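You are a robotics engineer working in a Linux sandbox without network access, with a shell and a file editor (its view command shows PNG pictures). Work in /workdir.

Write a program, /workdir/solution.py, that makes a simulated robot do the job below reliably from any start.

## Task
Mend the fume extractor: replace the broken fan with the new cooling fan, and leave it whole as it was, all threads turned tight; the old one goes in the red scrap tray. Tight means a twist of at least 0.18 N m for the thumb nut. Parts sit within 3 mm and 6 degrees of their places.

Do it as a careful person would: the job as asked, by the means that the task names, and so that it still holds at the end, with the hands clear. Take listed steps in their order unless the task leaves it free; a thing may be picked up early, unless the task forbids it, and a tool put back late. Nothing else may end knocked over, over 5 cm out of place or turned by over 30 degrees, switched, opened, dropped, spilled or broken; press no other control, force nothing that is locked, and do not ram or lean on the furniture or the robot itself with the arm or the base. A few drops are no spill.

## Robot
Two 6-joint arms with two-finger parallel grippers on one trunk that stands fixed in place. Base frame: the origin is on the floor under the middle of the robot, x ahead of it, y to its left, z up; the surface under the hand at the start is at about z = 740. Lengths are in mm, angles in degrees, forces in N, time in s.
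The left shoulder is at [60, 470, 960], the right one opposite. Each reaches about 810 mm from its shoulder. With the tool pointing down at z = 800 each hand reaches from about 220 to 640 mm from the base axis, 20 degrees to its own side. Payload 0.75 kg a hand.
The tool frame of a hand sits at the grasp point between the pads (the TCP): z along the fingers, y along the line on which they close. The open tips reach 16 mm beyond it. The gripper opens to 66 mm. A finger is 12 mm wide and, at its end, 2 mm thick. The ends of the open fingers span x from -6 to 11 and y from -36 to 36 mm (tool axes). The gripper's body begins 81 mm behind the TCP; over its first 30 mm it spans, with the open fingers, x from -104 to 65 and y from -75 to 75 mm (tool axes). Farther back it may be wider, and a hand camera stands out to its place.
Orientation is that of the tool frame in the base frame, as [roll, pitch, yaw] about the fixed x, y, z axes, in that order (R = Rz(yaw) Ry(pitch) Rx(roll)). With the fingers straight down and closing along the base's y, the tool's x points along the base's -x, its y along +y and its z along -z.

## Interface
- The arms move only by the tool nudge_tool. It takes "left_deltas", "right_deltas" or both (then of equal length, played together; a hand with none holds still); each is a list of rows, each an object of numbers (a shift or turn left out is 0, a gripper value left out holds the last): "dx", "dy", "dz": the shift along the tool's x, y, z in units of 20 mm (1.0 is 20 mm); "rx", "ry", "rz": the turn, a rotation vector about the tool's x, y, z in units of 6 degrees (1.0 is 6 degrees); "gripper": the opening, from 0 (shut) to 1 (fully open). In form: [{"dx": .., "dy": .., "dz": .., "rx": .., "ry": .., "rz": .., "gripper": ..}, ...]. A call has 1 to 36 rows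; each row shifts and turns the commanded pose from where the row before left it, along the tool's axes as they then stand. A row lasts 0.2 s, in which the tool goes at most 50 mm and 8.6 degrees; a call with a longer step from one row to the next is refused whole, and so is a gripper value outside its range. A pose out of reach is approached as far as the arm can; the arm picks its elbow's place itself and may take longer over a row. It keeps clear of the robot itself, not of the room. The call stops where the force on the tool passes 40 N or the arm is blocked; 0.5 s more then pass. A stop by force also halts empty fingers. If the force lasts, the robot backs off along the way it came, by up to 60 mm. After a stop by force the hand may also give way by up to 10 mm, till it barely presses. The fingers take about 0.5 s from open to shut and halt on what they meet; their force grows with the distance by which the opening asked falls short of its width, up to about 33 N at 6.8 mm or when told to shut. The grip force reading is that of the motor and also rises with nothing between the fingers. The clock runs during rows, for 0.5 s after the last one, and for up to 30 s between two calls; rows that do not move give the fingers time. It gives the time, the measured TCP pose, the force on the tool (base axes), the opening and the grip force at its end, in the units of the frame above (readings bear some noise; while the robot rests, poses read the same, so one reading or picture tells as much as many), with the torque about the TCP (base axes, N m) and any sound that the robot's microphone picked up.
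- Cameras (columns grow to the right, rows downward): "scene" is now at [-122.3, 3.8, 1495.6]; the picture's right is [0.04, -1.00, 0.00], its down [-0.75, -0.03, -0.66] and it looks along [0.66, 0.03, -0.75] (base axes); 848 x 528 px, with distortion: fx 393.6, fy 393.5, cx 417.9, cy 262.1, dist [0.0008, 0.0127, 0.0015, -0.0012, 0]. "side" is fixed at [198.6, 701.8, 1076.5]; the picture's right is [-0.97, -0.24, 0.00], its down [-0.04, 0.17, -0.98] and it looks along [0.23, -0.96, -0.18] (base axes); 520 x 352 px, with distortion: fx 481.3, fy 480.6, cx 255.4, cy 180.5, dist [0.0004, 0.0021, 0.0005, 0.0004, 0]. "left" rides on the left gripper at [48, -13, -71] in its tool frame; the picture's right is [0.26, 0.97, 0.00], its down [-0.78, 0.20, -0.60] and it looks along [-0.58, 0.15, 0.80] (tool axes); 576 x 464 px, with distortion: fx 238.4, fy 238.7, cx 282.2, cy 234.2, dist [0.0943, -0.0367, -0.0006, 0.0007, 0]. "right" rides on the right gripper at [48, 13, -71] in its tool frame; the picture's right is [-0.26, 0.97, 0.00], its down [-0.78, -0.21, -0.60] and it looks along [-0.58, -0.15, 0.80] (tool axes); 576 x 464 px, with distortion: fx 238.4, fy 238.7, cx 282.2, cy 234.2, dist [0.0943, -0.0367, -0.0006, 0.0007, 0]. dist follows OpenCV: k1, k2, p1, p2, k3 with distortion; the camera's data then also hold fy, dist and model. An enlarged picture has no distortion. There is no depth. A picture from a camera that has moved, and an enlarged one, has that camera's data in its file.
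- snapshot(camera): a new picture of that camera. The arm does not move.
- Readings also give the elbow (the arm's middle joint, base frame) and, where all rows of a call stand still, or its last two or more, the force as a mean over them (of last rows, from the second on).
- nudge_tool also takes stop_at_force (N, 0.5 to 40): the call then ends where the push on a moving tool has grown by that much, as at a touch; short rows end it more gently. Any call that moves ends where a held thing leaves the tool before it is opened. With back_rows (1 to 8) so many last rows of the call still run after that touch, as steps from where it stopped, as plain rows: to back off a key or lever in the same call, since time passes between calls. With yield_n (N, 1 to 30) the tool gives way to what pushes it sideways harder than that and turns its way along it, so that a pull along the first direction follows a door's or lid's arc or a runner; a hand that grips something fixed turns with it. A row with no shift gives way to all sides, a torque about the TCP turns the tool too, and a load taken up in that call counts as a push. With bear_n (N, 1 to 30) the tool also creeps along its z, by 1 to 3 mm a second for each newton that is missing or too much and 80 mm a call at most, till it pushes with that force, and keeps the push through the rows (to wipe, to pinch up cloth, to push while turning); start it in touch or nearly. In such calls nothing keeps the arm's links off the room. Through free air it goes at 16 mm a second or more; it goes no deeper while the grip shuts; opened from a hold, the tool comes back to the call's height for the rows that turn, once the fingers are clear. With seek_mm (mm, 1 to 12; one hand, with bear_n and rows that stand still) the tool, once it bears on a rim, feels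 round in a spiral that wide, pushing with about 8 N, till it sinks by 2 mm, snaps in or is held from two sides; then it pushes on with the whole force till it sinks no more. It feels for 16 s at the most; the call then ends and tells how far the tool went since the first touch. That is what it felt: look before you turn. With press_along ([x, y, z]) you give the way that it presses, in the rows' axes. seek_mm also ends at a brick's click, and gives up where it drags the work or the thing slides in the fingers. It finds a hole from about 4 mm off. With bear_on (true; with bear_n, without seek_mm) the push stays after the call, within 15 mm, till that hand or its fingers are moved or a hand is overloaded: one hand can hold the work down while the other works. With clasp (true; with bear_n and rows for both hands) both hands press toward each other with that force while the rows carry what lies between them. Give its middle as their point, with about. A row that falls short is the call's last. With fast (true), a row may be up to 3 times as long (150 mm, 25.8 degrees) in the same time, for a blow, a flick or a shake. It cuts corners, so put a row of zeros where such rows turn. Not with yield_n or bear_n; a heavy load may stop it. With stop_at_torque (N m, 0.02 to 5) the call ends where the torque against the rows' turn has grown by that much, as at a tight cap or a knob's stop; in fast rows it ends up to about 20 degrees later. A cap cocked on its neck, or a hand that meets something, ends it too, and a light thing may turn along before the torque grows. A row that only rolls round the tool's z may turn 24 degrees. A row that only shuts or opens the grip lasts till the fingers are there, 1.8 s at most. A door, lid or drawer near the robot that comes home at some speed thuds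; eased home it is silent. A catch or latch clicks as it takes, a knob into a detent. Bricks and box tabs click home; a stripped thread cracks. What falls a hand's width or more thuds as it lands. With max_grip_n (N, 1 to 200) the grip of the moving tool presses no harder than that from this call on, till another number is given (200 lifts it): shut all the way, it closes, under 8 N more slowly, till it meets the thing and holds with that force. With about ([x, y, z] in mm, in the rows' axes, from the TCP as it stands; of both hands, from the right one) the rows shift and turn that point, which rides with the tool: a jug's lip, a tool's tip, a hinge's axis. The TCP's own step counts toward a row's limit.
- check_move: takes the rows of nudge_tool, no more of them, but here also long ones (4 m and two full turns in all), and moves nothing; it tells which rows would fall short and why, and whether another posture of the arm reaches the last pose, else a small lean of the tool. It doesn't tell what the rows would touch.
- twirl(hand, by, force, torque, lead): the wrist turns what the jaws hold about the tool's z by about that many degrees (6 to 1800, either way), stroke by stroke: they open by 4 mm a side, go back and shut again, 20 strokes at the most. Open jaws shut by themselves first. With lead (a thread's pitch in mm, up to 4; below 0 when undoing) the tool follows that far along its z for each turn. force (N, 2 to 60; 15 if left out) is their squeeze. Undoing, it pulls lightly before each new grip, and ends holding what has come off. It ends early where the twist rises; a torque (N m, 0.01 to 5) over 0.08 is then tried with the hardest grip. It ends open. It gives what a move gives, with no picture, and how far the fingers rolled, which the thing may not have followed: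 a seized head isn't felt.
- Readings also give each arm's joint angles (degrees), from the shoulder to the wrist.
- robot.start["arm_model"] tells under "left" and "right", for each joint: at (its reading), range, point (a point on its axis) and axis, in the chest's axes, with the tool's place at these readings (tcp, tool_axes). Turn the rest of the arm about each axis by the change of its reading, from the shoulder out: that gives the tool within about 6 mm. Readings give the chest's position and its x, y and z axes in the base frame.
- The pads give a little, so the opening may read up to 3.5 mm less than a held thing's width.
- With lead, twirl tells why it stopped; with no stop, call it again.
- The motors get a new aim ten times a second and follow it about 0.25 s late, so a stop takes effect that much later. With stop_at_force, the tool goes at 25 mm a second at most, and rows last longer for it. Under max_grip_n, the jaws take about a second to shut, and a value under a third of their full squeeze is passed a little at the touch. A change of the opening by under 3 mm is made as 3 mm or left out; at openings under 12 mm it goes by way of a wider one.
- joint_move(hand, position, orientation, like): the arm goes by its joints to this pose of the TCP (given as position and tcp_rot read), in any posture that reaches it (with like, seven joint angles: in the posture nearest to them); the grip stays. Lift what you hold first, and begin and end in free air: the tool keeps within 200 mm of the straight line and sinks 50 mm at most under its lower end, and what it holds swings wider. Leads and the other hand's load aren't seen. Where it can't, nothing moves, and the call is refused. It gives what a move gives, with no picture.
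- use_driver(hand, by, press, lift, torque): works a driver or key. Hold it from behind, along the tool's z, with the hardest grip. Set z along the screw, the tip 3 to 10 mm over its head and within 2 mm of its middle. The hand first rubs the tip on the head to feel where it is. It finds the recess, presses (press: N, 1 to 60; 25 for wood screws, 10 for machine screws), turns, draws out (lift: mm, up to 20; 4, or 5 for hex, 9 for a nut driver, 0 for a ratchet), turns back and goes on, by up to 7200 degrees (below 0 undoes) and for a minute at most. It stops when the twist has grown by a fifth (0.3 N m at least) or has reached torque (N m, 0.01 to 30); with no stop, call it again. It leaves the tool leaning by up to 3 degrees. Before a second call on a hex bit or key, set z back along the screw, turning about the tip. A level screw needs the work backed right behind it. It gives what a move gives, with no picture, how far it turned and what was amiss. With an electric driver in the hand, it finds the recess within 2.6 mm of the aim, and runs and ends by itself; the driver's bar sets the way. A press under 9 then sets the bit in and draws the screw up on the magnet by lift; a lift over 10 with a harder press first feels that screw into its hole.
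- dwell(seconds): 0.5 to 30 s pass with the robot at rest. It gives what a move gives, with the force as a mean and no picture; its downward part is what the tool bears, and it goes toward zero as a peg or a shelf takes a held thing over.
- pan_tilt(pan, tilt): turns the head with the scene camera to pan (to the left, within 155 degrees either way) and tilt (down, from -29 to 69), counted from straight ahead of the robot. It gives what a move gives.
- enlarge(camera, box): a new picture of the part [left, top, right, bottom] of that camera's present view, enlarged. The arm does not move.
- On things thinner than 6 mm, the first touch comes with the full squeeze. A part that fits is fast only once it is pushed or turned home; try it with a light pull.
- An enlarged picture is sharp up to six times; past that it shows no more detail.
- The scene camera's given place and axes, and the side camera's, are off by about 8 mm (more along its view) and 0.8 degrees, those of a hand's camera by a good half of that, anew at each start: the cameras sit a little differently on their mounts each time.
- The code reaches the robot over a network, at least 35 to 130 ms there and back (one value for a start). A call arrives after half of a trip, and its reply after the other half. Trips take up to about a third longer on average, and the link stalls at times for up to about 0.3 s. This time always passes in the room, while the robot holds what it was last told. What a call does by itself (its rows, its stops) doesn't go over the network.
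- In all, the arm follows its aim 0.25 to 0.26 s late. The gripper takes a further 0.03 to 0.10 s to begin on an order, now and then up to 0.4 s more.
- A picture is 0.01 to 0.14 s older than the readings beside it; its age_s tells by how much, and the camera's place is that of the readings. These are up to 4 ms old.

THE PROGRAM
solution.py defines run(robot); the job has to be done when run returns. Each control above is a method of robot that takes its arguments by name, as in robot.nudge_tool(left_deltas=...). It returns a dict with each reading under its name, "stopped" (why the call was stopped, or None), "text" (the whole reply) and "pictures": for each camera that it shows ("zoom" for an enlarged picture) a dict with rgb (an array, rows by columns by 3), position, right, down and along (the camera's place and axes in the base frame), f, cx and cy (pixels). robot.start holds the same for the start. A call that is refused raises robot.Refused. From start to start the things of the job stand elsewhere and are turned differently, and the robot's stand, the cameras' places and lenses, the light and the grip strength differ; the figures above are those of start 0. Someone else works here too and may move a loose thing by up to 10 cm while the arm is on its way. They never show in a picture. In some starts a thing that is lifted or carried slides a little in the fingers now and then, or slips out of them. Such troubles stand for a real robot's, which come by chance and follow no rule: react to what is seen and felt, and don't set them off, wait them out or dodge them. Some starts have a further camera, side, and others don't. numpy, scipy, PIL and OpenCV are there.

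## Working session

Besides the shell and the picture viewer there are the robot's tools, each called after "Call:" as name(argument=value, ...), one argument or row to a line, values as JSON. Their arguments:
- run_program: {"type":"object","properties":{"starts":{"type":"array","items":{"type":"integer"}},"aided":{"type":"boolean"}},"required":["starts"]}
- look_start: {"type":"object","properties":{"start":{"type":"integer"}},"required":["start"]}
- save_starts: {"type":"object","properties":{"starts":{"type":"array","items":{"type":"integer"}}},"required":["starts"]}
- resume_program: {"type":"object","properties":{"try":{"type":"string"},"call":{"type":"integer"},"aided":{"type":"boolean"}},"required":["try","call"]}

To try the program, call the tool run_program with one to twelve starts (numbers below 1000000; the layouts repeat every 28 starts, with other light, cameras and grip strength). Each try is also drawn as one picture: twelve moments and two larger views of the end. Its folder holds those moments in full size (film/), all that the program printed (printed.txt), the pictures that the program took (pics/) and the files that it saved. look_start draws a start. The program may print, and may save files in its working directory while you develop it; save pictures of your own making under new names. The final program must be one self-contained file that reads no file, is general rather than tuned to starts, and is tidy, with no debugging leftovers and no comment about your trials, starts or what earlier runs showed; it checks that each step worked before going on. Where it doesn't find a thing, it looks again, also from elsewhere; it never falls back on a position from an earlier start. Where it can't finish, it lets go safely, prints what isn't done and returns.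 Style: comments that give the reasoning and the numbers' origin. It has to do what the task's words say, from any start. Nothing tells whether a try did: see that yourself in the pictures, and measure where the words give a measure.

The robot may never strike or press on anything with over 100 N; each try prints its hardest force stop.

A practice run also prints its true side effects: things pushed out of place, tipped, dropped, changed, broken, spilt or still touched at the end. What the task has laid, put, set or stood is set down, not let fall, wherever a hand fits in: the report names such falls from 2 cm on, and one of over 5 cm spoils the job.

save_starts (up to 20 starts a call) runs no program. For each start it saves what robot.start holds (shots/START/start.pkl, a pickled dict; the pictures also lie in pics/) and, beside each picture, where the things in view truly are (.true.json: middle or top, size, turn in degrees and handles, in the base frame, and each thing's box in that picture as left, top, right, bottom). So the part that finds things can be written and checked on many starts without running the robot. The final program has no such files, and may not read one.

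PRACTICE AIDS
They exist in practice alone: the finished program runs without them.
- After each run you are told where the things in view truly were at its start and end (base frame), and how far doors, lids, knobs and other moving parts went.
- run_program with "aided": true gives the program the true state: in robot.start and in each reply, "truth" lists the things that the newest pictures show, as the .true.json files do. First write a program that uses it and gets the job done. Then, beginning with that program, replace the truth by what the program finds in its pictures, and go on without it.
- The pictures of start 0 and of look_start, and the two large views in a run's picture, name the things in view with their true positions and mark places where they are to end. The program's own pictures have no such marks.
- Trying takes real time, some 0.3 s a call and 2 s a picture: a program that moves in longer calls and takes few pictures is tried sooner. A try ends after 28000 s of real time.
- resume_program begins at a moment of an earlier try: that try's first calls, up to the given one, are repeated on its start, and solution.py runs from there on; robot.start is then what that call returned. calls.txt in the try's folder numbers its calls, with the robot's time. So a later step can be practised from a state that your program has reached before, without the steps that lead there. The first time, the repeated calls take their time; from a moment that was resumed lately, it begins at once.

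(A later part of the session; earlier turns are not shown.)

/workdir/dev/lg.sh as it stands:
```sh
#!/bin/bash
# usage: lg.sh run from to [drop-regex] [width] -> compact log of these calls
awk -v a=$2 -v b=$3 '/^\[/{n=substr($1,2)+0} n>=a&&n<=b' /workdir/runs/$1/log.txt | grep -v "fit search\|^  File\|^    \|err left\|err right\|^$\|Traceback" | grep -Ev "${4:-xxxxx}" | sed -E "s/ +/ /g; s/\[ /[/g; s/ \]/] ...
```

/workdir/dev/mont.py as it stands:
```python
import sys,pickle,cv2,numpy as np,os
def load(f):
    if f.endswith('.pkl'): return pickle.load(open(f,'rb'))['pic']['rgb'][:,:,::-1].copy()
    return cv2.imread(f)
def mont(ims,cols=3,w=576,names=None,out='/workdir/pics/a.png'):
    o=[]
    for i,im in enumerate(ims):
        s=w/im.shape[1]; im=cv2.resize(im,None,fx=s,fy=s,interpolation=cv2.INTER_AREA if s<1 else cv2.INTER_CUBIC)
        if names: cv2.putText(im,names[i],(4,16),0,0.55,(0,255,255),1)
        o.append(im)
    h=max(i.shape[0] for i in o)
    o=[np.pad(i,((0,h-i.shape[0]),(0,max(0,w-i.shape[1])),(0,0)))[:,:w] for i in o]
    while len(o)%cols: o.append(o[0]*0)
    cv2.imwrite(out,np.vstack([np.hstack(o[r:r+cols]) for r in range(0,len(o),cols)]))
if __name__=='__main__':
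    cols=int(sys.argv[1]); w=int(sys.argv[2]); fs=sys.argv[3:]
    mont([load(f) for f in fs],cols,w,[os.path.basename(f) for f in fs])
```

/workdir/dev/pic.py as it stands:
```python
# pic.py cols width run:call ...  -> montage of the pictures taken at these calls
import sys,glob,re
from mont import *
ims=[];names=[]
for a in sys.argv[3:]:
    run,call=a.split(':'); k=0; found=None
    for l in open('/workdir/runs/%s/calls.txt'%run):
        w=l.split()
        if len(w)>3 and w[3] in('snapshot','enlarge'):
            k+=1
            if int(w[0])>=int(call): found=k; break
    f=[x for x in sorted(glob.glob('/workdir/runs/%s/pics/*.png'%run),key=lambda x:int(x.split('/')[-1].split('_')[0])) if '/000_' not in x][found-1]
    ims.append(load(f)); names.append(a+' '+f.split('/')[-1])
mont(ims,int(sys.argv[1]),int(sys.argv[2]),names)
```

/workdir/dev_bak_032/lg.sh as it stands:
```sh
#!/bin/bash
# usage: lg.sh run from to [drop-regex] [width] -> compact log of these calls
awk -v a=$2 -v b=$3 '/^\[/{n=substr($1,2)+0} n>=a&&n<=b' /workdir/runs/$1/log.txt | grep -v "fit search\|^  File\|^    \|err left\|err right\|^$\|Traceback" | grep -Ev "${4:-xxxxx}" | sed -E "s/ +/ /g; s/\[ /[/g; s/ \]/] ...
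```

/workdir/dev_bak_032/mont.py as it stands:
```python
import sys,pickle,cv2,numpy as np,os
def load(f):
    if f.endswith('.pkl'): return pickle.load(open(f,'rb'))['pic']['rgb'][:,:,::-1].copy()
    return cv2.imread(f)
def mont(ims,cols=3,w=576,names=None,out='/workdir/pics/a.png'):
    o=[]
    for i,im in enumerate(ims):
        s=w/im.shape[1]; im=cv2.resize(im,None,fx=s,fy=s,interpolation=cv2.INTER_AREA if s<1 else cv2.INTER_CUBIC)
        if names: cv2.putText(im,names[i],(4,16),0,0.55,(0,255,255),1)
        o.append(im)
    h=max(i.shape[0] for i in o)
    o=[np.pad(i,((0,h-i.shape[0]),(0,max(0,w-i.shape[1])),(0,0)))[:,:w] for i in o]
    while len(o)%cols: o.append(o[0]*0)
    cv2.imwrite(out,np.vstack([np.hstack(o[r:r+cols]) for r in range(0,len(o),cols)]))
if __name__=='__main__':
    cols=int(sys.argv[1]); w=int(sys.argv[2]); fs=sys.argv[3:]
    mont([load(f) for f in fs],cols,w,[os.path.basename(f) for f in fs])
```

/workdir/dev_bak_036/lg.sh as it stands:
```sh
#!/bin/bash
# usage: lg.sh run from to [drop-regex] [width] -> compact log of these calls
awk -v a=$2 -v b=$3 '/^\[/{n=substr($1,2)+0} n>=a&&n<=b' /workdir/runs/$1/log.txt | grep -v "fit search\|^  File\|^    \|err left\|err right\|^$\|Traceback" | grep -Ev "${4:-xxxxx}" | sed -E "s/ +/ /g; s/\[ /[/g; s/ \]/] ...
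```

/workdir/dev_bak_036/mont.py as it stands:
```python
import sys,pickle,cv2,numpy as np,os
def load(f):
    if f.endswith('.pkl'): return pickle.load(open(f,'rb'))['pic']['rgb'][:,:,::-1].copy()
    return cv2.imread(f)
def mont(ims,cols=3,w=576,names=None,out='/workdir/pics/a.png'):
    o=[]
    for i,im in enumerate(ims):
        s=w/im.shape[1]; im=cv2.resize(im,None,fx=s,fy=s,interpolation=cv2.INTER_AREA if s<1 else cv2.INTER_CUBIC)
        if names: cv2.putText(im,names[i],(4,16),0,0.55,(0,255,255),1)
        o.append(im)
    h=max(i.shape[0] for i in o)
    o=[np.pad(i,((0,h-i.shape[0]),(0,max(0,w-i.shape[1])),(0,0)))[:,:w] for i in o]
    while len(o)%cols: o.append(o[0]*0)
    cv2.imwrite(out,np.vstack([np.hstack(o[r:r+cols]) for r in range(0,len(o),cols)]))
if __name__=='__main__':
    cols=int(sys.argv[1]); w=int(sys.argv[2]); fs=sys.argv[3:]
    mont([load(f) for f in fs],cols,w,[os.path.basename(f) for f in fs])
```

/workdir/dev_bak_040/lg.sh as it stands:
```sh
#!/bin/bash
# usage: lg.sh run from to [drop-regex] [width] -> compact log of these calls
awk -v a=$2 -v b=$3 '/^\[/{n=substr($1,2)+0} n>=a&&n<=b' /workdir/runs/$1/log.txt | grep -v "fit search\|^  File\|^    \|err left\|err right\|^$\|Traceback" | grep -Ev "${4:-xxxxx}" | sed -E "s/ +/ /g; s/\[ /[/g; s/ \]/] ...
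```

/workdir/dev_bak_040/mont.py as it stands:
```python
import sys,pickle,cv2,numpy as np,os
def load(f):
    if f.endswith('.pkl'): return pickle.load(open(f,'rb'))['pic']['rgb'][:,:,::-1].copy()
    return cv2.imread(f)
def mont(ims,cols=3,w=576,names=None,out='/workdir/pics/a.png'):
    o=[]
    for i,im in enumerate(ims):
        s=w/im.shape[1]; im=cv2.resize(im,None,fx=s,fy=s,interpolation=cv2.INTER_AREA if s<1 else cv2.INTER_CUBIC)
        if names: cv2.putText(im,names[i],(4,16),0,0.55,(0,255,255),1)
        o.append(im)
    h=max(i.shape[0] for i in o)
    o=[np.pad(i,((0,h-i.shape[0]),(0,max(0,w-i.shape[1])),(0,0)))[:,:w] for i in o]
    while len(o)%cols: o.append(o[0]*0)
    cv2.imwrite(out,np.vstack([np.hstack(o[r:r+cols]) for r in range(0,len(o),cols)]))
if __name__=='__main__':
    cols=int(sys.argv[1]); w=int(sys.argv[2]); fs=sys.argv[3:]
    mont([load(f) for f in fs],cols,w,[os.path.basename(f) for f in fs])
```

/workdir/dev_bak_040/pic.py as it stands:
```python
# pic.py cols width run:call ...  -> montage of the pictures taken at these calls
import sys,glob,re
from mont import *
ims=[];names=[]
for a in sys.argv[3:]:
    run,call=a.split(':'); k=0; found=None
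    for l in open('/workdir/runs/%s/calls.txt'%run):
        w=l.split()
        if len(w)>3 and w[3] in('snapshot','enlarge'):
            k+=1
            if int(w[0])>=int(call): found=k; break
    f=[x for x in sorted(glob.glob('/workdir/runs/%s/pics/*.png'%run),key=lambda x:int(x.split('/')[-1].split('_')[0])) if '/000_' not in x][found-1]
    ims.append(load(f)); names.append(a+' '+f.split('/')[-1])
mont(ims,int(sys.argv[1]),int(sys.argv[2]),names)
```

Call:
run_program(
  starts=[14,42,18,19,70,31,32,33,35,36,37,38],
  aided=true,
)

```text
start 14: the program ran to its end; ended at 1043 s after 615 calls; force stops 0; side effects: none; picture: runs/041_start14/film.png
truly, at the start (base frame, mm): fume extractor base middle [481.0, 97.0, 797.0], turned 5.0 degrees; cooling fan middle [524.0, -121.0, 756.0], turned 145.0 degrees; fan shroud middle [481.0, 97.0, 800.0], turned 5.0 degrees; carbon filter middle [481.0, 97.0, 818.0], turned 5.0 degrees; intake grille middle [481.0, 97.0, 830.0], turned 5.0 degrees; thumb nut middle [416.0, 91.0, 842.0], turned 5.0 degrees; thumb nut middle [546.0, 102.0, 842.0], turned 5.0 degrees; red scrap tray top [673.0, -178.0, 752.0], turned 165.0 degrees; grey parts board middle [555.0, 74.0, 744.0], turned -45.0 degrees; orange cloth middle [373.0, 552.0, 766.0], its own corners [[263.0, 501.0, 741.0], [380.0, 582.0, 741.0], [528.0, 597.0, 741.0], [304.0, 541.0, 800.0]], 19% lying open; fume extractor leaflet middle [746.0, 265.0, 873.0], turned -45.0 degrees
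truly, at the end (base frame, mm): fume extractor base middle [481.0, 99.0, 797.0], turned 5.0 degrees; cooling fan middle [507.0, 101.0, 798.0], turned 95.0 degrees; fan shroud middle [481.0, 98.0, 800.0], turned 5.0 degrees; carbon filter middle [481.0, 98.0, 818.0], turned 5.0 degrees; intake grille middle [481.0, 98.0, 830.0], turned 5.0 degrees; thumb nut middle [417.0, 93.0, 842.0], turned 53.0 degrees; thumb nut middle [546.0, 104.0, 842.0], turned -117.0 degrees; broken fan middle [677.0, -177.0, 762.0], turned 121.0 degrees; red scrap tray top [673.0, -178.0, 752.0], turned 165.0 degrees; orange cloth middle [373.0, 552.0, 766.0], its own corners [[263.0, 501.0, 741.0], [380.0, 582.0, 741.0], [528.0, 597.0, 741.0], [304.0, 541.0, 800.0]], 19% lying open
(260) Try 1 failed, since the new fan gets no nearer to its place.
all done 615

start 42: the program ran to its end; ended at 1046 s after 626 calls; force stops 0; side effects: none; picture: runs/041_start42/film.png
truly, at the start (base frame, mm): fume extractor base middle [481.0, 97.0, 797.0], turned 5.0 degrees; cooling fan middle [524.0, -121.0, 756.0], turned 145.0 degrees; fan shroud middle [481.0, 97.0, 800.0], turned 5.0 degrees; carbon filter middle [481.0, 97.0, 818.0], turned 5.0 degrees; intake grille middle [481.0, 97.0, 830.0], turned 5.0 degrees; thumb nut middle [416.0, 91.0, 842.0], turned 5.0 degrees; thumb nut middle [546.0, 102.0, 842.0], turned 5.0 degrees; red scrap tray top [673.0, -178.0, 752.0], turned 165.0 degrees; grey parts board middle [555.0, 74.0, 744.0], turned -45.0 degrees
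truly, at the end (base frame, mm): fume extractor base middle [485.0, 99.0, 797.0], turned 6.0 degrees; cooling fan middle [510.0, 102.0, 798.0], turned 96.0 degrees; fan shroud middle [485.0, 100.0, 800.0], turned 6.0 degrees; carbon filter middle [484.0, 99.0, 818.0], turned 6.0 degrees; intake grille middle [484.0, 99.0, 830.0], turned 6.0 degrees; thumb nut middle [420.0, 93.0, 842.0], turned 117.0 degrees; thumb nut middle [550.0, 106.0, 842.0], turned 133.0 degrees; broken fan middle [678.0, -180.0, 762.0], turned 106.0 degrees; red scrap tray top [673.0, -183.0, 752.0], turned 166.0 degrees; orange cloth middle [373.0, 552.0, 766.0], its own corners [[263.0, 501.0, 741.0], [380.0, 582.0, 741.0], [528.0, 597.0, 741.0], [304.0, 541.0, 800.0]], 19% lying open
(328) Try 1 failed, since the thumb nut is not where it was.
all done 626

start 18: the program ran to its end; ended at 855 s after 520 calls; force stops 0; side effects: none; picture: runs/041_start18/film.png
truly, at the start (base frame, mm): fume extractor base middle [471.0, -80.0, 797.0], turned -107.0 degrees; cooling fan middle [336.0, -162.0, 758.0], turned -168.0 degrees; fan shroud middle [471.0, -80.0, 800.0], turned -107.0 degrees; carbon filter middle [471.0, -80.0, 818.0], turned -107.0 degrees; intake grille middle [471.0, -80.0, 830.0], turned -107.0 degrees; thumb nut middle [490.0, -18.0, 842.0], turned -107.0 degrees; thumb nut middle [451.0, -142.0, 842.0], turned -107.0 degrees; red scrap tray top [455.0, -324.0, 752.0], turned 113.0 degrees; red scrap tray middle [455.0, -324.0, 763.0], turned 113.0 degrees; grey parts board middle [438.0, -118.0, 744.0], turned -89.0 degrees; fume extractor leaflet middle [711.0, -95.0, 873.0], turned -89.0 degrees
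truly, at the end (base frame, mm): fume extractor base middle [470.0, -83.0, 797.0], turned -106.0 degrees; cooling fan middle [464.0, -107.0, 798.0], turned -106.0 degrees; fan shroud middle [471.0, -82.0, 800.0], turned -106.0 degrees; carbon filter middle [471.0, -82.0, 818.0], turned -106.0 degrees; intake grille middle [471.0, -82.0, 830.0], turned -106.0 degrees; thumb nut middle [489.0, -21.0, 842.0], turned 46.0 degrees; thumb nut middle [452.0, -145.0, 842.0], turned 23.0 degrees; broken fan middle [456.0, -324.0, 762.0], turned -157.0 degrees; red scrap tray top [455.0, -324.0, 752.0], turned 113.0 degrees; red scrap tray middle [455.0, -324.0, 763.0], turned 113.0 degrees; orange cloth middle [654.0, 377.0, 766.0], its own corners [[540.0, 419.0, 741.0], [680.0, 393.0, 741.0], [796.0, 299.0, 741.0], [598.0, 418.0, 800.0]], 19% lying open; grey parts board middle [438.0, -118.0, 744.0], turned -89.0 degrees
all done 520

start 19: the program ran to its end; ended at 461 s after 245 calls; force stops 1, the hardest at 42 N; side effects: none; picture: runs/041_start19/film.png
truly, at the start (base frame, mm): fume extractor base middle [408.0, -42.0, 797.0], turned -111.0 degrees; cooling fan middle [309.0, -230.0, 758.0], turned 122.0 degrees; fan shroud middle [408.0, -42.0, 800.0], turned -111.0 degrees; carbon filter middle [408.0, -42.0, 818.0], turned -111.0 degrees; intake grille middle [408.0, -42.0, 830.0], turned -111.0 degrees; thumb nut middle [432.0, 19.0, 842.0], turned -111.0 degrees; thumb nut middle [385.0, -102.0, 842.0], turned -111.0 degrees; red scrap tray top [346.0, -364.0, 752.0], turned 169.0 degrees; grey parts board middle [380.0, -88.0, 744.0], turned -89.0 degrees; fume extractor leaflet middle [651.0, -62.0, 873.0], turned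 -90.0 degrees; red scrap tray middle [346.0, -364.0, 763.0], turned 169.0 degrees; orange cloth middle [604.0, 377.0, 766.0], its own corners [[490.0, 419.0, 741.0], [630.0, 393.0, 741.0], [746.0, 299.0, 741.0], [548.0, 418.0, 800.0]], 19% lying open
truly, at the end (base frame, mm): fume extractor base middle [318.0, -20.0, 797.0], turned -110.0 degrees; cooling fan middle [327.0, 4.0, 798.0], turned -110.0 degrees; cooling fan middle [309.0, -44.0, 798.0], turned 160.0 degrees; fan shroud middle [458.0, 122.0, 760.0], turned -90.0 degrees; carbon filter middle [475.0, 115.0, 778.0], turned -89.0 degrees; intake grille middle [482.0, 117.0, 790.0], turned -95.0 degrees; thumb nut middle [342.0, 164.0, 755.0], turned 21.0 degrees; thumb nut middle [416.0, -139.0, 755.0], turned -34.0 degrees; broken fan middle [335.0, -361.0, 762.0], turned -162.0 degrees; red scrap tray top [346.0, -364.0, 752.0], turned 169.0 degrees; red scrap tray middle [346.0, -364.0, 763.0], turned 169.0 degrees; orange cloth middle [604.0, 377.0, 766.0], its own corners [[490.0, 419.0, 741.0], [630.0, 393.0, 741.0], [746.0, 299.0, 741.0], [548.0, 418.0, 800.0]], 19% lying open; grey parts board middle [380.0, -88.0, 744.0], turned -89.0 degrees
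(219) Try 1 failed, since the left hand was stopped: stopped in row 5 (left hand): the held thing left the tool; the commanded pose is now the measured one.
(225) Try 2 failed, since the cover is not where it was.
(230) Try 3 failed, since the cover is not where it was.
(235) Try 4 failed, since the cover is not where it was.
(244) Try 5 failed, since the left hand was stopped: stopped in row 10 (left hand): the force on the tool passed its limit at 42 N (the readings are from after the stop); the commanded pose is now the measured one.
FAILED 8 put the cover back 244 Trouble('5 tries failed')
extractor[330 -26 748  69] scrap[ 344 -366  748  169] cover[486 119 748  86] new[321 -50 788  69] broken[ 345 -367  753   18] sound[339  -2 788  69] thumb[ 428 -145  748   61] thumb[354 158 748 -89]

start 70: the program ran to its end; ended at 1019 s after 636 calls; force stops 0; side effects: none; picture: runs/041_start70/film.png
truly, at the start (base frame, mm): fume extractor base middle [481.0, 97.0, 797.0], turned 5.0 degrees; cooling fan middle [524.0, -121.0, 756.0], turned 145.0 degrees; fan shroud middle [481.0, 97.0, 800.0], turned 5.0 degrees; carbon filter middle [481.0, 97.0, 818.0], turned 5.0 degrees; intake grille middle [481.0, 97.0, 830.0], turned 5.0 degrees; thumb nut middle [416.0, 91.0, 842.0], turned 5.0 degrees; thumb nut middle [546.0, 102.0, 842.0], turned 5.0 degrees; red scrap tray top [673.0, -178.0, 752.0], turned 165.0 degrees; grey parts board middle [555.0, 74.0, 744.0], turned -45.0 degrees
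truly, at the end (base frame, mm): fume extractor base middle [480.0, 97.0, 797.0], turned 7.0 degrees; cooling fan middle [506.0, 100.0, 798.0], turned 97.0 degrees; fan shroud middle [481.0, 97.0, 800.0], turned 7.0 degrees; carbon filter middle [481.0, 97.0, 818.0], turned 7.0 degrees; intake grille middle [481.0, 97.0, 830.0], turned 7.0 degrees; thumb nut middle [416.0, 89.0, 842.0], turned 91.0 degrees; thumb nut middle [545.0, 105.0, 842.0], turned -59.0 degrees; broken fan middle [675.0, -178.0, 762.0], turned 120.0 degrees; red scrap tray top [673.0, -179.0, 752.0], turned 165.0 degrees; orange cloth middle [373.0, 552.0, 766.0], its own corners [[263.0, 501.0, 741.0], [380.0, 582.0, 741.0], [528.0, 597.0, 741.0], [304.0, 541.0, 800.0]], 19% lying open
(125) Try 1 failed, since the left hand was stopped: stopped in row 4 (left hand): the held thing left the tool; the commanded pose is now the measured one.
(152) Try 1 failed, since no hand can bring the broken fan to its place.
(153) Try 2 failed, since no hand can bring the broken fan to its place.
all done 636

start 31: the program ran to its end; ended at 833 s after 522 calls; force stops 0; side effects: none; picture: runs/041_start31/film.png
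truly, at the start (base frame, mm): fume extractor base middle [461.0, 110.0, 797.0], turned -74.0 degrees; cooling fan middle [512.0, -101.0, 758.0], turned -176.0 degrees; fan shroud middle [461.0, 110.0, 800.0], turned -74.0 degrees; carbon filter middle [461.0, 110.0, 818.0], turned -74.0 degrees; intake grille middle [461.0, 110.0, 830.0], turned -74.0 degrees; thumb nut middle [443.0, 173.0, 842.0], turned -74.0 degrees; thumb nut middle [480.0, 48.0, 842.0], turned -74.0 degrees; red scrap tray top [324.0, -257.0, 752.0], turned 77.0 degrees; grey parts board middle [429.0, -4.0, 744.0], turned -92.0 degrees; red scrap tray middle [324.0, -257.0, 763.0], turned 77.0 degrees; fume extractor leaflet middle [710.0, -31.0, 873.0], turned -92.0 degrees
truly, at the end (base frame, mm): fume extractor base middle [461.0, 115.0, 797.0], turned -73.0 degrees; cooling fan middle [468.0, 90.0, 798.0], turned -73.0 degrees; fan shroud middle [461.0, 115.0, 800.0], turned -73.0 degrees; carbon filter middle [461.0, 115.0, 818.0], turned -73.0 degrees; intake grille middle [461.0, 115.0, 830.0], turned -73.0 degrees; thumb nut middle [442.0, 177.0, 842.0], turned 70.0 degrees; thumb nut middle [479.0, 52.0, 842.0], turned 127.0 degrees; broken fan middle [325.0, -256.0, 762.0], turned -147.0 degrees; red scrap tray top [323.0, -257.0, 752.0], turned 77.0 degrees; red scrap tray middle [323.0, -257.0, 763.0], turned 77.0 degrees; orange cloth middle [654.0, 427.0, 766.0], its own corners [[540.0, 469.0, 741.0], [680.0, 443.0, 741.0], [796.0, 349.0, 741.0], [598.0, 468.0, 800.0]], 19% lying open
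all done 522

start 32: the program ran to its end; ended at 861 s after 526 calls; force stops 0; side effects: none; picture: runs/041_start32/film.png
truly, at the start (base frame, mm): fume extractor base middle [387.0, -53.0, 797.0], turned -92.0 degrees; cooling fan middle [288.0, -14.0, 758.0], turned 161.0 degrees; fan shroud middle [387.0, -53.0, 800.0], turned -92.0 degrees; carbon filter middle [387.0, -53.0, 818.0], turned -92.0 degrees; intake grille middle [387.0, -53.0, 830.0], turned -92.0 degrees; thumb nut middle [389.0, 12.0, 842.0], turned -92.0 degrees; thumb nut middle [385.0, -118.0, 842.0], turned -92.0 degrees; red scrap tray top [352.0, -286.0, 752.0], turned -13.0 degrees; grey parts board middle [391.0, -81.0, 744.0], turned -88.0 degrees; red scrap tray middle [352.0, -286.0, 763.0], turned -13.0 degrees; fume extractor leaflet middle [665.0, -40.0, 873.0], turned -90.0 degrees
truly, at the end (base frame, mm): fume extractor base middle [382.0, -50.0, 797.0], turned -90.0 degrees; cooling fan middle [382.0, -75.0, 798.0], turned -90.0 degrees; fan shroud middle [382.0, -51.0, 800.0], turned -90.0 degrees; carbon filter middle [382.0, -51.0, 818.0], turned -90.0 degrees; intake grille middle [382.0, -51.0, 830.0], turned -90.0 degrees; thumb nut middle [382.0, 15.0, 842.0], turned 9.0 degrees; thumb nut middle [382.0, -115.0, 842.0], turned 4.0 degrees; broken fan middle [353.0, -284.0, 762.0], turned -148.0 degrees; red scrap tray top [352.0, -285.0, 752.0], turned -13.0 degrees; red scrap tray middle [352.0, -285.0, 763.0], turned -13.0 degrees; orange cloth middle [604.0, 427.0, 766.0], its own corners [[490.0, 469.0, 741.0], [630.0, 443.0, 741.0], [746.0, 349.0, 741.0], [548.0, 468.0, 800.0]], 19% lying open; grey parts board middle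 [391.0, -81.0, 744.0], turned -88.0 degrees
all done 526

start 33: the program ran to its end; ended at 873 s after 541 calls; force stops 0; side effects: none; picture: runs/041_start33/film.png
truly, at the start (base frame, mm): fume extractor base middle [474.0, -85.0, 797.0], turned -117.0 degrees; cooling fan middle [368.0, -236.0, 758.0], turned -82.0 degrees; fan shroud middle [474.0, -85.0, 800.0], turned -117.0 degrees; carbon filter middle [474.0, -85.0, 818.0], turned -117.0 degrees; intake grille middle [474.0, -85.0, 830.0], turned -117.0 degrees; thumb nut middle [504.0, -27.0, 842.0], turned -117.0 degrees; thumb nut middle [444.0, -142.0, 842.0], turned -117.0 degrees; red scrap tray top [503.0, -292.0, 752.0], turned -90.0 degrees; grey parts board middle [444.0, -47.0, 744.0], turned -90.0 degrees; red scrap tray middle [503.0, -292.0, 763.0], turned -90.0 degrees
truly, at the end (base frame, mm): fume extractor base middle [475.0, -83.0, 797.0], turned -115.0 degrees; cooling fan middle [464.0, -106.0, 798.0], turned -24.0 degrees; fan shroud middle [475.0, -82.0, 800.0], turned -115.0 degrees; carbon filter middle [475.0, -82.0, 818.0], turned -115.0 degrees; intake grille middle [475.0, -82.0, 830.0], turned -115.0 degrees; thumb nut middle [502.0, -24.0, 842.0], turned 22.0 degrees; thumb nut middle [448.0, -142.0, 842.0], turned -2.0 degrees; broken fan middle [503.0, -290.0, 762.0], turned -165.0 degrees; red scrap tray top [503.0, -292.0, 752.0], turned -90.0 degrees; red scrap tray middle [503.0, -292.0, 763.0], turned -90.0 degrees; orange cloth middle [654.0, 427.0, 766.0], its own corners [[540.0, 469.0, 741.0], [680.0, 443.0, 741.0], [796.0, 349.0, 741.0], [598.0, 468.0, 800.0]], 19% lying open
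(117) Try 1 failed, since the left hand was stopped: stopped in row 8 (left hand): the held thing left the tool; the commanded pose is now the measured one.
all done 541

start 35: the program ran to its end; ended at 894 s after 561 calls; force stops 0; side effects: none; picture: runs/041_start35/film.png
truly, at the start (base frame, mm): fume extractor base middle [460.0, 27.0, 797.0], turned -72.0 degrees; cooling fan middle [352.0, -190.0, 758.0], turned 49.0 degrees; fan shroud middle [460.0, 27.0, 800.0], turned -72.0 degrees; carbon filter middle [460.0, 27.0, 818.0], turned -72.0 degrees; intake grille middle [460.0, 27.0, 830.0], turned -72.0 degrees; thumb nut middle [440.0, 89.0, 842.0], turned -72.0 degrees; thumb nut middle [480.0, -35.0, 842.0], turned -72.0 degrees; red scrap tray top [506.0, -279.0, 752.0], turned -87.0 degrees; grey parts board middle [433.0, -37.0, 744.0], turned -87.0 degrees; red scrap tray middle [506.0, -279.0, 763.0], turned -87.0 degrees
truly, at the end (base frame, mm): fume extractor base middle [453.0, 22.0, 797.0], turned -75.0 degrees; cooling fan middle [459.0, -3.0, 798.0], turned -165.0 degrees; fan shroud middle [453.0, 21.0, 800.0], turned -75.0 degrees; carbon filter middle [453.0, 21.0, 818.0], turned -75.0 degrees; intake grille middle [453.0, 21.0, 830.0], turned -75.0 degrees; thumb nut middle [436.0, 85.0, 842.0], turned -103.0 degrees; thumb nut middle [469.0, -41.0, 842.0], turned -71.0 degrees; broken fan middle [507.0, -278.0, 762.0], turned -162.0 degrees; red scrap tray top [505.0, -278.0, 752.0], turned -87.0 degrees; red scrap tray middle [505.0, -278.0, 763.0], turned -87.0 degrees; orange cloth middle [654.0, 427.0, 766.0], its own corners [[540.0, 469.0, 741.0], [680.0, 443.0, 741.0], [796.0, 349.0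, 741.0], [598.0, 468.0, 800.0]], 19% lying open
all done 561

start 36: the program ran to its end; ended at 886 s after 548 calls; force stops 0; side effects: none; picture: runs/041_start36/film.png
truly, at the start (base frame, mm): fume extractor base middle [460.0, 19.0, 797.0], turned -89.0 degrees; cooling fan middle [326.0, -62.0, 758.0], turned -162.0 degrees; fan shroud middle [459.0, 19.0, 800.0], turned -89.0 degrees; carbon filter middle [459.0, 19.0, 818.0], turned -89.0 degrees; intake grille middle [459.0, 19.0, 830.0], turned -89.0 degrees; thumb nut middle [458.0, 84.0, 842.0], turned -89.0 degrees; thumb nut middle [461.0, -46.0, 842.0], turned -89.0 degrees; red scrap tray top [455.0, -335.0, 752.0], turned -90.0 degrees; grey parts board middle [395.0, -90.0, 744.0], turned -90.0 degrees; red scrap tray middle [455.0, -335.0, 763.0], turned -90.0 degrees; fume extractor leaflet middle [663.0, -68.0, 873.0], turned -92.0 degrees
truly, at the end (base frame, mm): fume extractor base middle [461.0, 22.0, 797.0], turned -88.0 degrees; cooling fan middle [462.0, -4.0, 798.0], turned -88.0 degrees; fan shroud middle [462.0, 21.0, 800.0], turned -88.0 degrees; carbon filter middle [462.0, 21.0, 818.0], turned -88.0 degrees; intake grille middle [462.0, 21.0, 830.0], turned -88.0 degrees; thumb nut middle [458.0, 87.0, 842.0], turned 55.0 degrees; thumb nut middle [463.0, -43.0, 842.0], turned 114.0 degrees; broken fan middle [457.0, -336.0, 762.0], turned 13.0 degrees; red scrap tray top [455.0, -335.0, 752.0], turned -90.0 degrees; red scrap tray middle [455.0, -335.0, 763.0], turned -90.0 degrees; orange cloth middle [604.0, 377.0, 766.0], its own corners [[490.0, 419.0, 741.0], [630.0, 393.0, 741.0], [746.0, 299.0, 741.0], [548.0, 418.0, 800.0]],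 19% lying open; grey parts board middle [395.0, -90.0, 744.0], turned -90.0 degrees
all done 548

start 37: the program ran to its end; ended at 748 s after 390 calls; force stops 0; side effects: none; picture: runs/041_start37/film.png
truly, at the start (base frame, mm): fume extractor base middle [343.0, -79.0, 797.0], turned -111.0 degrees; cooling fan middle [291.0, -242.0, 758.0], turned -174.0 degrees; fan shroud middle [343.0, -79.0, 800.0], turned -111.0 degrees; carbon filter middle [343.0, -79.0, 818.0], turned -111.0 degrees; intake grille middle [343.0, -79.0, 830.0], turned -111.0 degrees; thumb nut middle [366.0, -18.0, 842.0], turned -111.0 degrees; thumb nut middle [319.0, -140.0, 842.0], turned -111.0 degrees; red scrap tray top [455.0, -285.0, 752.0], turned -90.0 degrees; grey parts board middle [395.0, -40.0, 744.0], turned -90.0 degrees; red scrap tray middle [455.0, -285.0, 763.0], turned -90.0 degrees; fume extractor leaflet middle [665.0, -40.0, 873.0], turned -90.0 degrees
truly, at the end (base frame, mm): fume extractor base middle [314.0, 2.0, 797.0], turned -97.0 degrees; cooling fan middle [311.0, -23.0, 798.0], turned -97.0 degrees; fan shroud middle [314.0, 3.0, 800.0], turned -97.0 degrees; carbon filter middle [314.0, 3.0, 818.0], turned -97.0 degrees; intake grille middle [314.0, 3.0, 830.0], turned -97.0 degrees; thumb nut middle [321.0, 67.0, 842.0], turned 111.0 degrees; thumb nut middle [377.0, -113.0, 760.0], turned -7.0 degrees; broken fan middle [459.0, -282.0, 762.0], turned -148.0 degrees; red scrap tray top [455.0, -285.0, 752.0], turned -90.0 degrees; red scrap tray middle [455.0, -285.0, 763.0], turned -90.0 degrees; orange cloth middle [604.0, 427.0, 766.0], its own corners [[490.0, 469.0, 741.0], [630.0, 443.0, 741.0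], [746.0, 349.0, 741.0], [548.0, 468.0, 800.0]], 19% lying open
(68) Try 1 failed, since the right hand was stopped: stopped in row 19 (right hand): the held thing left the tool; the commanded pose is now the measured one.
(357) Try 1 failed, since the thumb nut is not where it was.
(365) Try 2 failed, since the thumb nut is not where it was.
(373) Try 3 failed, since the thumb nut is not where it was.
(381) Try 4 failed, since the thumb nut is not where it was.
(389) Try 5 failed, since the thumb nut is not where it was.
FAILED 10 screw on the second nut 389 Trouble('5 tries failed')
extractor[329   9 748  83] scrap[ 470 -277  748   91] cover[329   9 788  83] new[326 -16 788  83] broken[ 474 -276  753   31] sound[332  34 788  83] thumb[306 239 748  90] thumb[337  73 835  83]

start 38: the program ran to its end; ended at 853 s after 548 calls; force stops 0; side effects: none; picture: runs/041_start38/film.png
truly, at the start (base frame, mm): fume extractor base middle [481.0, -49.0, 797.0], turned -53.0 degrees; cooling fan middle [327.0, -224.0, 758.0], turned -72.0 degrees; fan shroud middle [481.0, -49.0, 800.0], turned -53.0 degrees; carbon filter middle [481.0, -49.0, 818.0], turned -53.0 degrees; intake grille middle [481.0, -49.0, 830.0], turned -53.0 degrees; thumb nut middle [442.0, 2.0, 842.0], turned -53.0 degrees; thumb nut middle [521.0, -101.0, 842.0], turned -53.0 degrees; red scrap tray top [328.0, -354.0, 752.0], turned -34.0 degrees; grey parts board middle [448.0, -91.0, 744.0], turned -90.0 degrees; red scrap tray middle [328.0, -354.0, 763.0], turned -34.0 degrees; fume extractor leaflet middle [715.0, -40.0, 873.0], turned -90.0 degrees
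truly, at the end (base frame, mm): fume extractor base middle [476.0, -50.0, 797.0], turned -55.0 degrees; cooling fan middle [491.0, -71.0, 798.0], turned 35.0 degrees; fan shroud middle [476.0, -49.0, 800.0], turned -55.0 degrees; carbon filter middle [476.0, -49.0, 818.0], turned -55.0 degrees; intake grille middle [476.0, -49.0, 830.0], turned -55.0 degrees; thumb nut middle [439.0, 3.0, 842.0], turned 152.0 degrees; thumb nut middle [513.0, -104.0, 842.0], turned 125.0 degrees; broken fan middle [328.0, -352.0, 762.0], turned -154.0 degrees; red scrap tray top [328.0, -354.0, 752.0], turned -34.0 degrees; red scrap tray middle [328.0, -354.0, 763.0], turned -34.0 degrees; orange cloth middle [654.0, 427.0, 766.0], its own corners [[540.0, 469.0, 741.0], [680.0, 443.0, 741.0], [796.0, 349.0, 741.0], [598.0, 468.0, 800.0]], 19% lying open; grey parts board middle [448.0, -91.0, 744.0], turned -90.0 degrees
all done 548
```

```bash
cd /workdir/dev; ./lg.sh 041_start19 214 226 "fit survey" 190 | cut -c1-230; echo; ./lg.sh 041_start70 120 131 "fit survey|fit look" 190;  echo; ./lg.sh 041_start33 112 124 "fit survey|fit look" 190; echo; ./lg.sh 041_start37 62 74 "fit look" 190
```

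```text
214 l 10 [458.2 111. 770.9] F [-0.2 0.8 2.4] Tz 0.01 gap 65.9 
215 l 2 [0] [459. 110.7 771.2] F [1.2 -1.6 -0.4] Tz -0.02 gap 57.0 
215 lift left
216 l 6 [457.4 111.6 782.2] F [-0.3 0.1 -5.3] Tz -0.03 gap 57.0 
217 fit find_load cover 1.00 329 [-0. 0.5 0.4 -0. 0. 0.]
217 load [1.2 -0.2 20.3] tilt 0
217 T shroud[459,120,771]/-90/0 filter[459,120,789]/-90/0 grille[460,120,801]/-90/0
218 l 19 [455.5 111.3 851.3] F [0.6 0.3 -0.4] Tz -0.01 gap 0.0 ['stopped in row 5 (left hand): the held thing left the tool']
<run_path>.Trouble: the left hand was stopped: stopped in row 5 (left hand): the held thing left the tool
219 stand_back
220 l 2 [38] [455.3 112.2 851.7] F [2.6 -2.6 -0.1] Tz 0.01 gap 38.1 
221 l 17 [304.5 416.5 982.8] F [4.7 -0.5 -0.2] Tz -0.01 gap 38.1 
221 survey
222 choose cover ('left', 'lean 0', [array([466.5, 116.4, 748. , 88.7]), array([330.4, -25.9, 788. , 69.3])])
222 grasp left cover
223 l 14 [66] [452.5 108.5 905.] F [-3.9 3.1 0.6] Tz -0.03 gap 65.9 
224 l 5 [453.1 108.2 858.6] F [0.8 -0.8 2.7] Tz 0.01 gap 65.9 
225 fit look cover 0.50 170 [4.5 -7.2 -0.1 -0.6 0. -2.9]
<run_path>.Trouble: the cover is not where it was
225 stand_back
226 l 16 [305.4 416.8 979.8] F [5.6 -1.9 0.4] Tz 0.0 gap 65.9 
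226 survey

120 l 4 [491.9 150.8 867.2] F [1.7 -0.7 -3.7] Tz 0.0 gap 23.6 
121 fit find_load thumb nut 0.91 48 [-0.4 -0. -0.6 -0.3 0.3 -0.]
121 load [0.4 -0. 21.6] tilt 0
121 T nut[488,146,855]/45/1
121 lift left
122 l 4 [492.7 150.5 876.5] F [1.1 -1.1 -3.8] Tz 0.02 gap 23.6 
122 choose thumb nut ('left', 'lean 0', [array([550.5, 254.3, 748. , 45.7])])
122 set_down left
123 l 13 [543.2 253.5 897.6] F [3.5 -2.2 -2.6] Tz -0.01 gap 23.6 
124 l 8 [542.3 254.5 836.3] F [-5.7 3.9 -0.7] Tz -0.02 gap 0.0 ['heard: thud', 'stopped in row 4 (left hand): the held thing left the tool']
<run_path>.Trouble: the left hand was stopped: stopped in row 4 (left hand): the held thing left the tool
125 stand_back
126 l 2 [38] [542.8 253.9 837.9] F [-2.2 1.9 -0.9] Tz -0.01 gap 38.0 
127 l 17 [305. 418.5 979.3] F [3.3 -1. 0.] Tz 0.0 gap 38.0 
127 survey
129 DONE extractor[434 126 748 24] scrap[683 -173 748 165] cover[434 126 788 24] new[534 -115 747 56] thumb[290 192 748 -44] thumb[545 257 748 46]
129 CK 4@129
129 STEP 4 lift off the cover
129 choose cover ('left', 'lean 0', [array([433.8, 125.5, 788. , 23.7]), array([380.5, 280.5, 748. , 45.7])])
129 grasp left cover
130 l 14 [66] [433.7 124.6 898.] F [-6.3 5.5 -0.3] Tz 0.01 gap 66.0 
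131 l 2 [433.5 125. 893.4] F [0.7 0.7 2.4] Tz 0.05 gap 66.0 

112 l 4 [353.2 30.3 871.4] F [0.6 -0.8 -3.5] Tz 0.0 gap 23.4 
113 fit find_load thumb nut 0.92 49 [0.3 -0.1 -1.8 -0.5 0.7 -0.]
113 load [-0.3 -0.1 22.8] tilt 1
113 T filter[343,-32,818]/-99/0 grille[343,-32,830]/-99/0 nut[353,33,856]/-110/0
113 lift left
114 l 4 [353.2 30.2 882.8] F [0.4 -1.4 -4.2] Tz -0.02 gap 23.4 
114 choose thumb nut ('left', 'lean 1', [array([424.3, 142.9, 748. , -29.6])])
114 set_down left
115 l 20 [419.5 140.8 897.6] F [4.5 -3.6 -2.4] Tz 0.01 gap 23.4 
116 l 8 [420. 140.7 796.3] F [0.6 -1.1 2.7] Tz 0.01 gap 7.7 ['stopped in row 8 (left hand): the held thing left the tool']
<run_path>.Trouble: the left hand was stopped: stopped in row 8 (left hand): the held thing left the tool
117 stand_back
118 l 2 [38] [419.5 140.9 796.6] F [-2.8 2.7 -0.7] Tz 0.01 gap 38.1 
119 l 14 [305.2 421.5 980.3] F [3.5 -1.3 0.3] Tz 0.01 gap 38.1 
119 survey
121 DONE extractor[345 -34 748 81] scrap[508 -291 748 90] cover[345 -34 788 81] new[374 -238 748 8] thumb[459 -117 748 1] thumb[419 143 748 -29]
121 CK 4@121
121 STEP 4 lift off the cover
121 choose cover ('left', 'lean -8', [array([345.5, -33.6, 788. , 81.1]), array([504.6, 103.5, 748. , 90.4])])
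121 grasp left cover
122 l 29 [66] [340.8 -31.8 899.9] F [-5. 8.8 -1.8] Tz 0.01 gap 65.9 
123 l 2 [342.3 -34.3 897.5] F [-0.9 1.9 2.5] Tz -0.02 gap 65.9 
124 T nut[418,144,755]/128/0

62 T nut[299,-76,848]/-136/0
62 fit measure thumb nut 0.89 59 [0.3 0.1 0.2 0.2 -0.4 -0.1]
62 LIFT 5.6 [-0. 0.1]
63 r 15 [0] [295.6 -69.4 863.1] F [1.7 2.2 0.] Tz 0.02 gap 25.2 
64 r 4 [295.7 -69. 871.4] F [1.9 2.5 -2.7] Tz 0.0 gap 25.2 
65 fit find_load thumb nut 0.93 57 [0.3 0.1 -1.2 1.2 1.2 0.]
65 load [-0.3 0.1 22.2] tilt 2
65 T nut[300,-76,856]/163/0
65 lift right
66 r 4 [295.5 -69.7 881.4] F [0.4 0.2 -4.8] Tz -0.02 gap 25.2 
66 choose thumb nut ('right', 'lean 1', [array([449.1, -103.4, 748. , -0.1])])
66 set_down right
67 r 32 [372.3 -88.2 900.4] F [3. 2.8 0.6] Tz 0.02 gap 0.0 ['heard: thud', 'stopped in row 19 (right hand): the held thing left the tool']
<run_path>.Trouble: the right hand was stopped: stopped in row 19 (right hand): the held thing left the tool
68 stand_back
69 r 2 [38] [371.6 -89.2 900.5] F [-1.5 -1.7 -2.] Tz 0.0 gap 38.0 
70 r 13 [295.4 -421.7 979.3] F [5.1 0.4 0.8] Tz 0.02 gap 38.0 
70 survey
71 fit survey extractor 0.92 604 [0.7 -0.3 0. 0.2 0. 0.3]
71 fit survey scrap tray 0.86 65 [-0. -0.1 -1.5 1.4 0.1 -0.1]
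71 fit survey new fan 0.82 181 [0.3 -0.2 0.1 0. 0.5 0.1]
71 fit survey thumb nut 0.58 25 [-12.9 1.3 -2.6 0.7 0.3 -0.2]
72 DONE extractor[339 -8 748 69] scrap[470 -278 748 90] cover[339 -8 788 69] new[306 -236 748 6] thumb[389 -102 748 90] thumb[363 52 835 69]
72 CK 3@72
72 STEP 3 take off the second nut
73 l 30 [38] [345.2 39.3 898.7] F [-4.8 7.4 -0.6] Tz 0.0 gap 38.0 
74 T nut[377,-113,760]/-7/90
```

```bash
cd /workdir/dev; python3 pic.py 3 520 041_start19:216 041_start19:224 041_start19:234 041_start37:70 041_start37:73 041_start37:357
```

```text
(no output)
```

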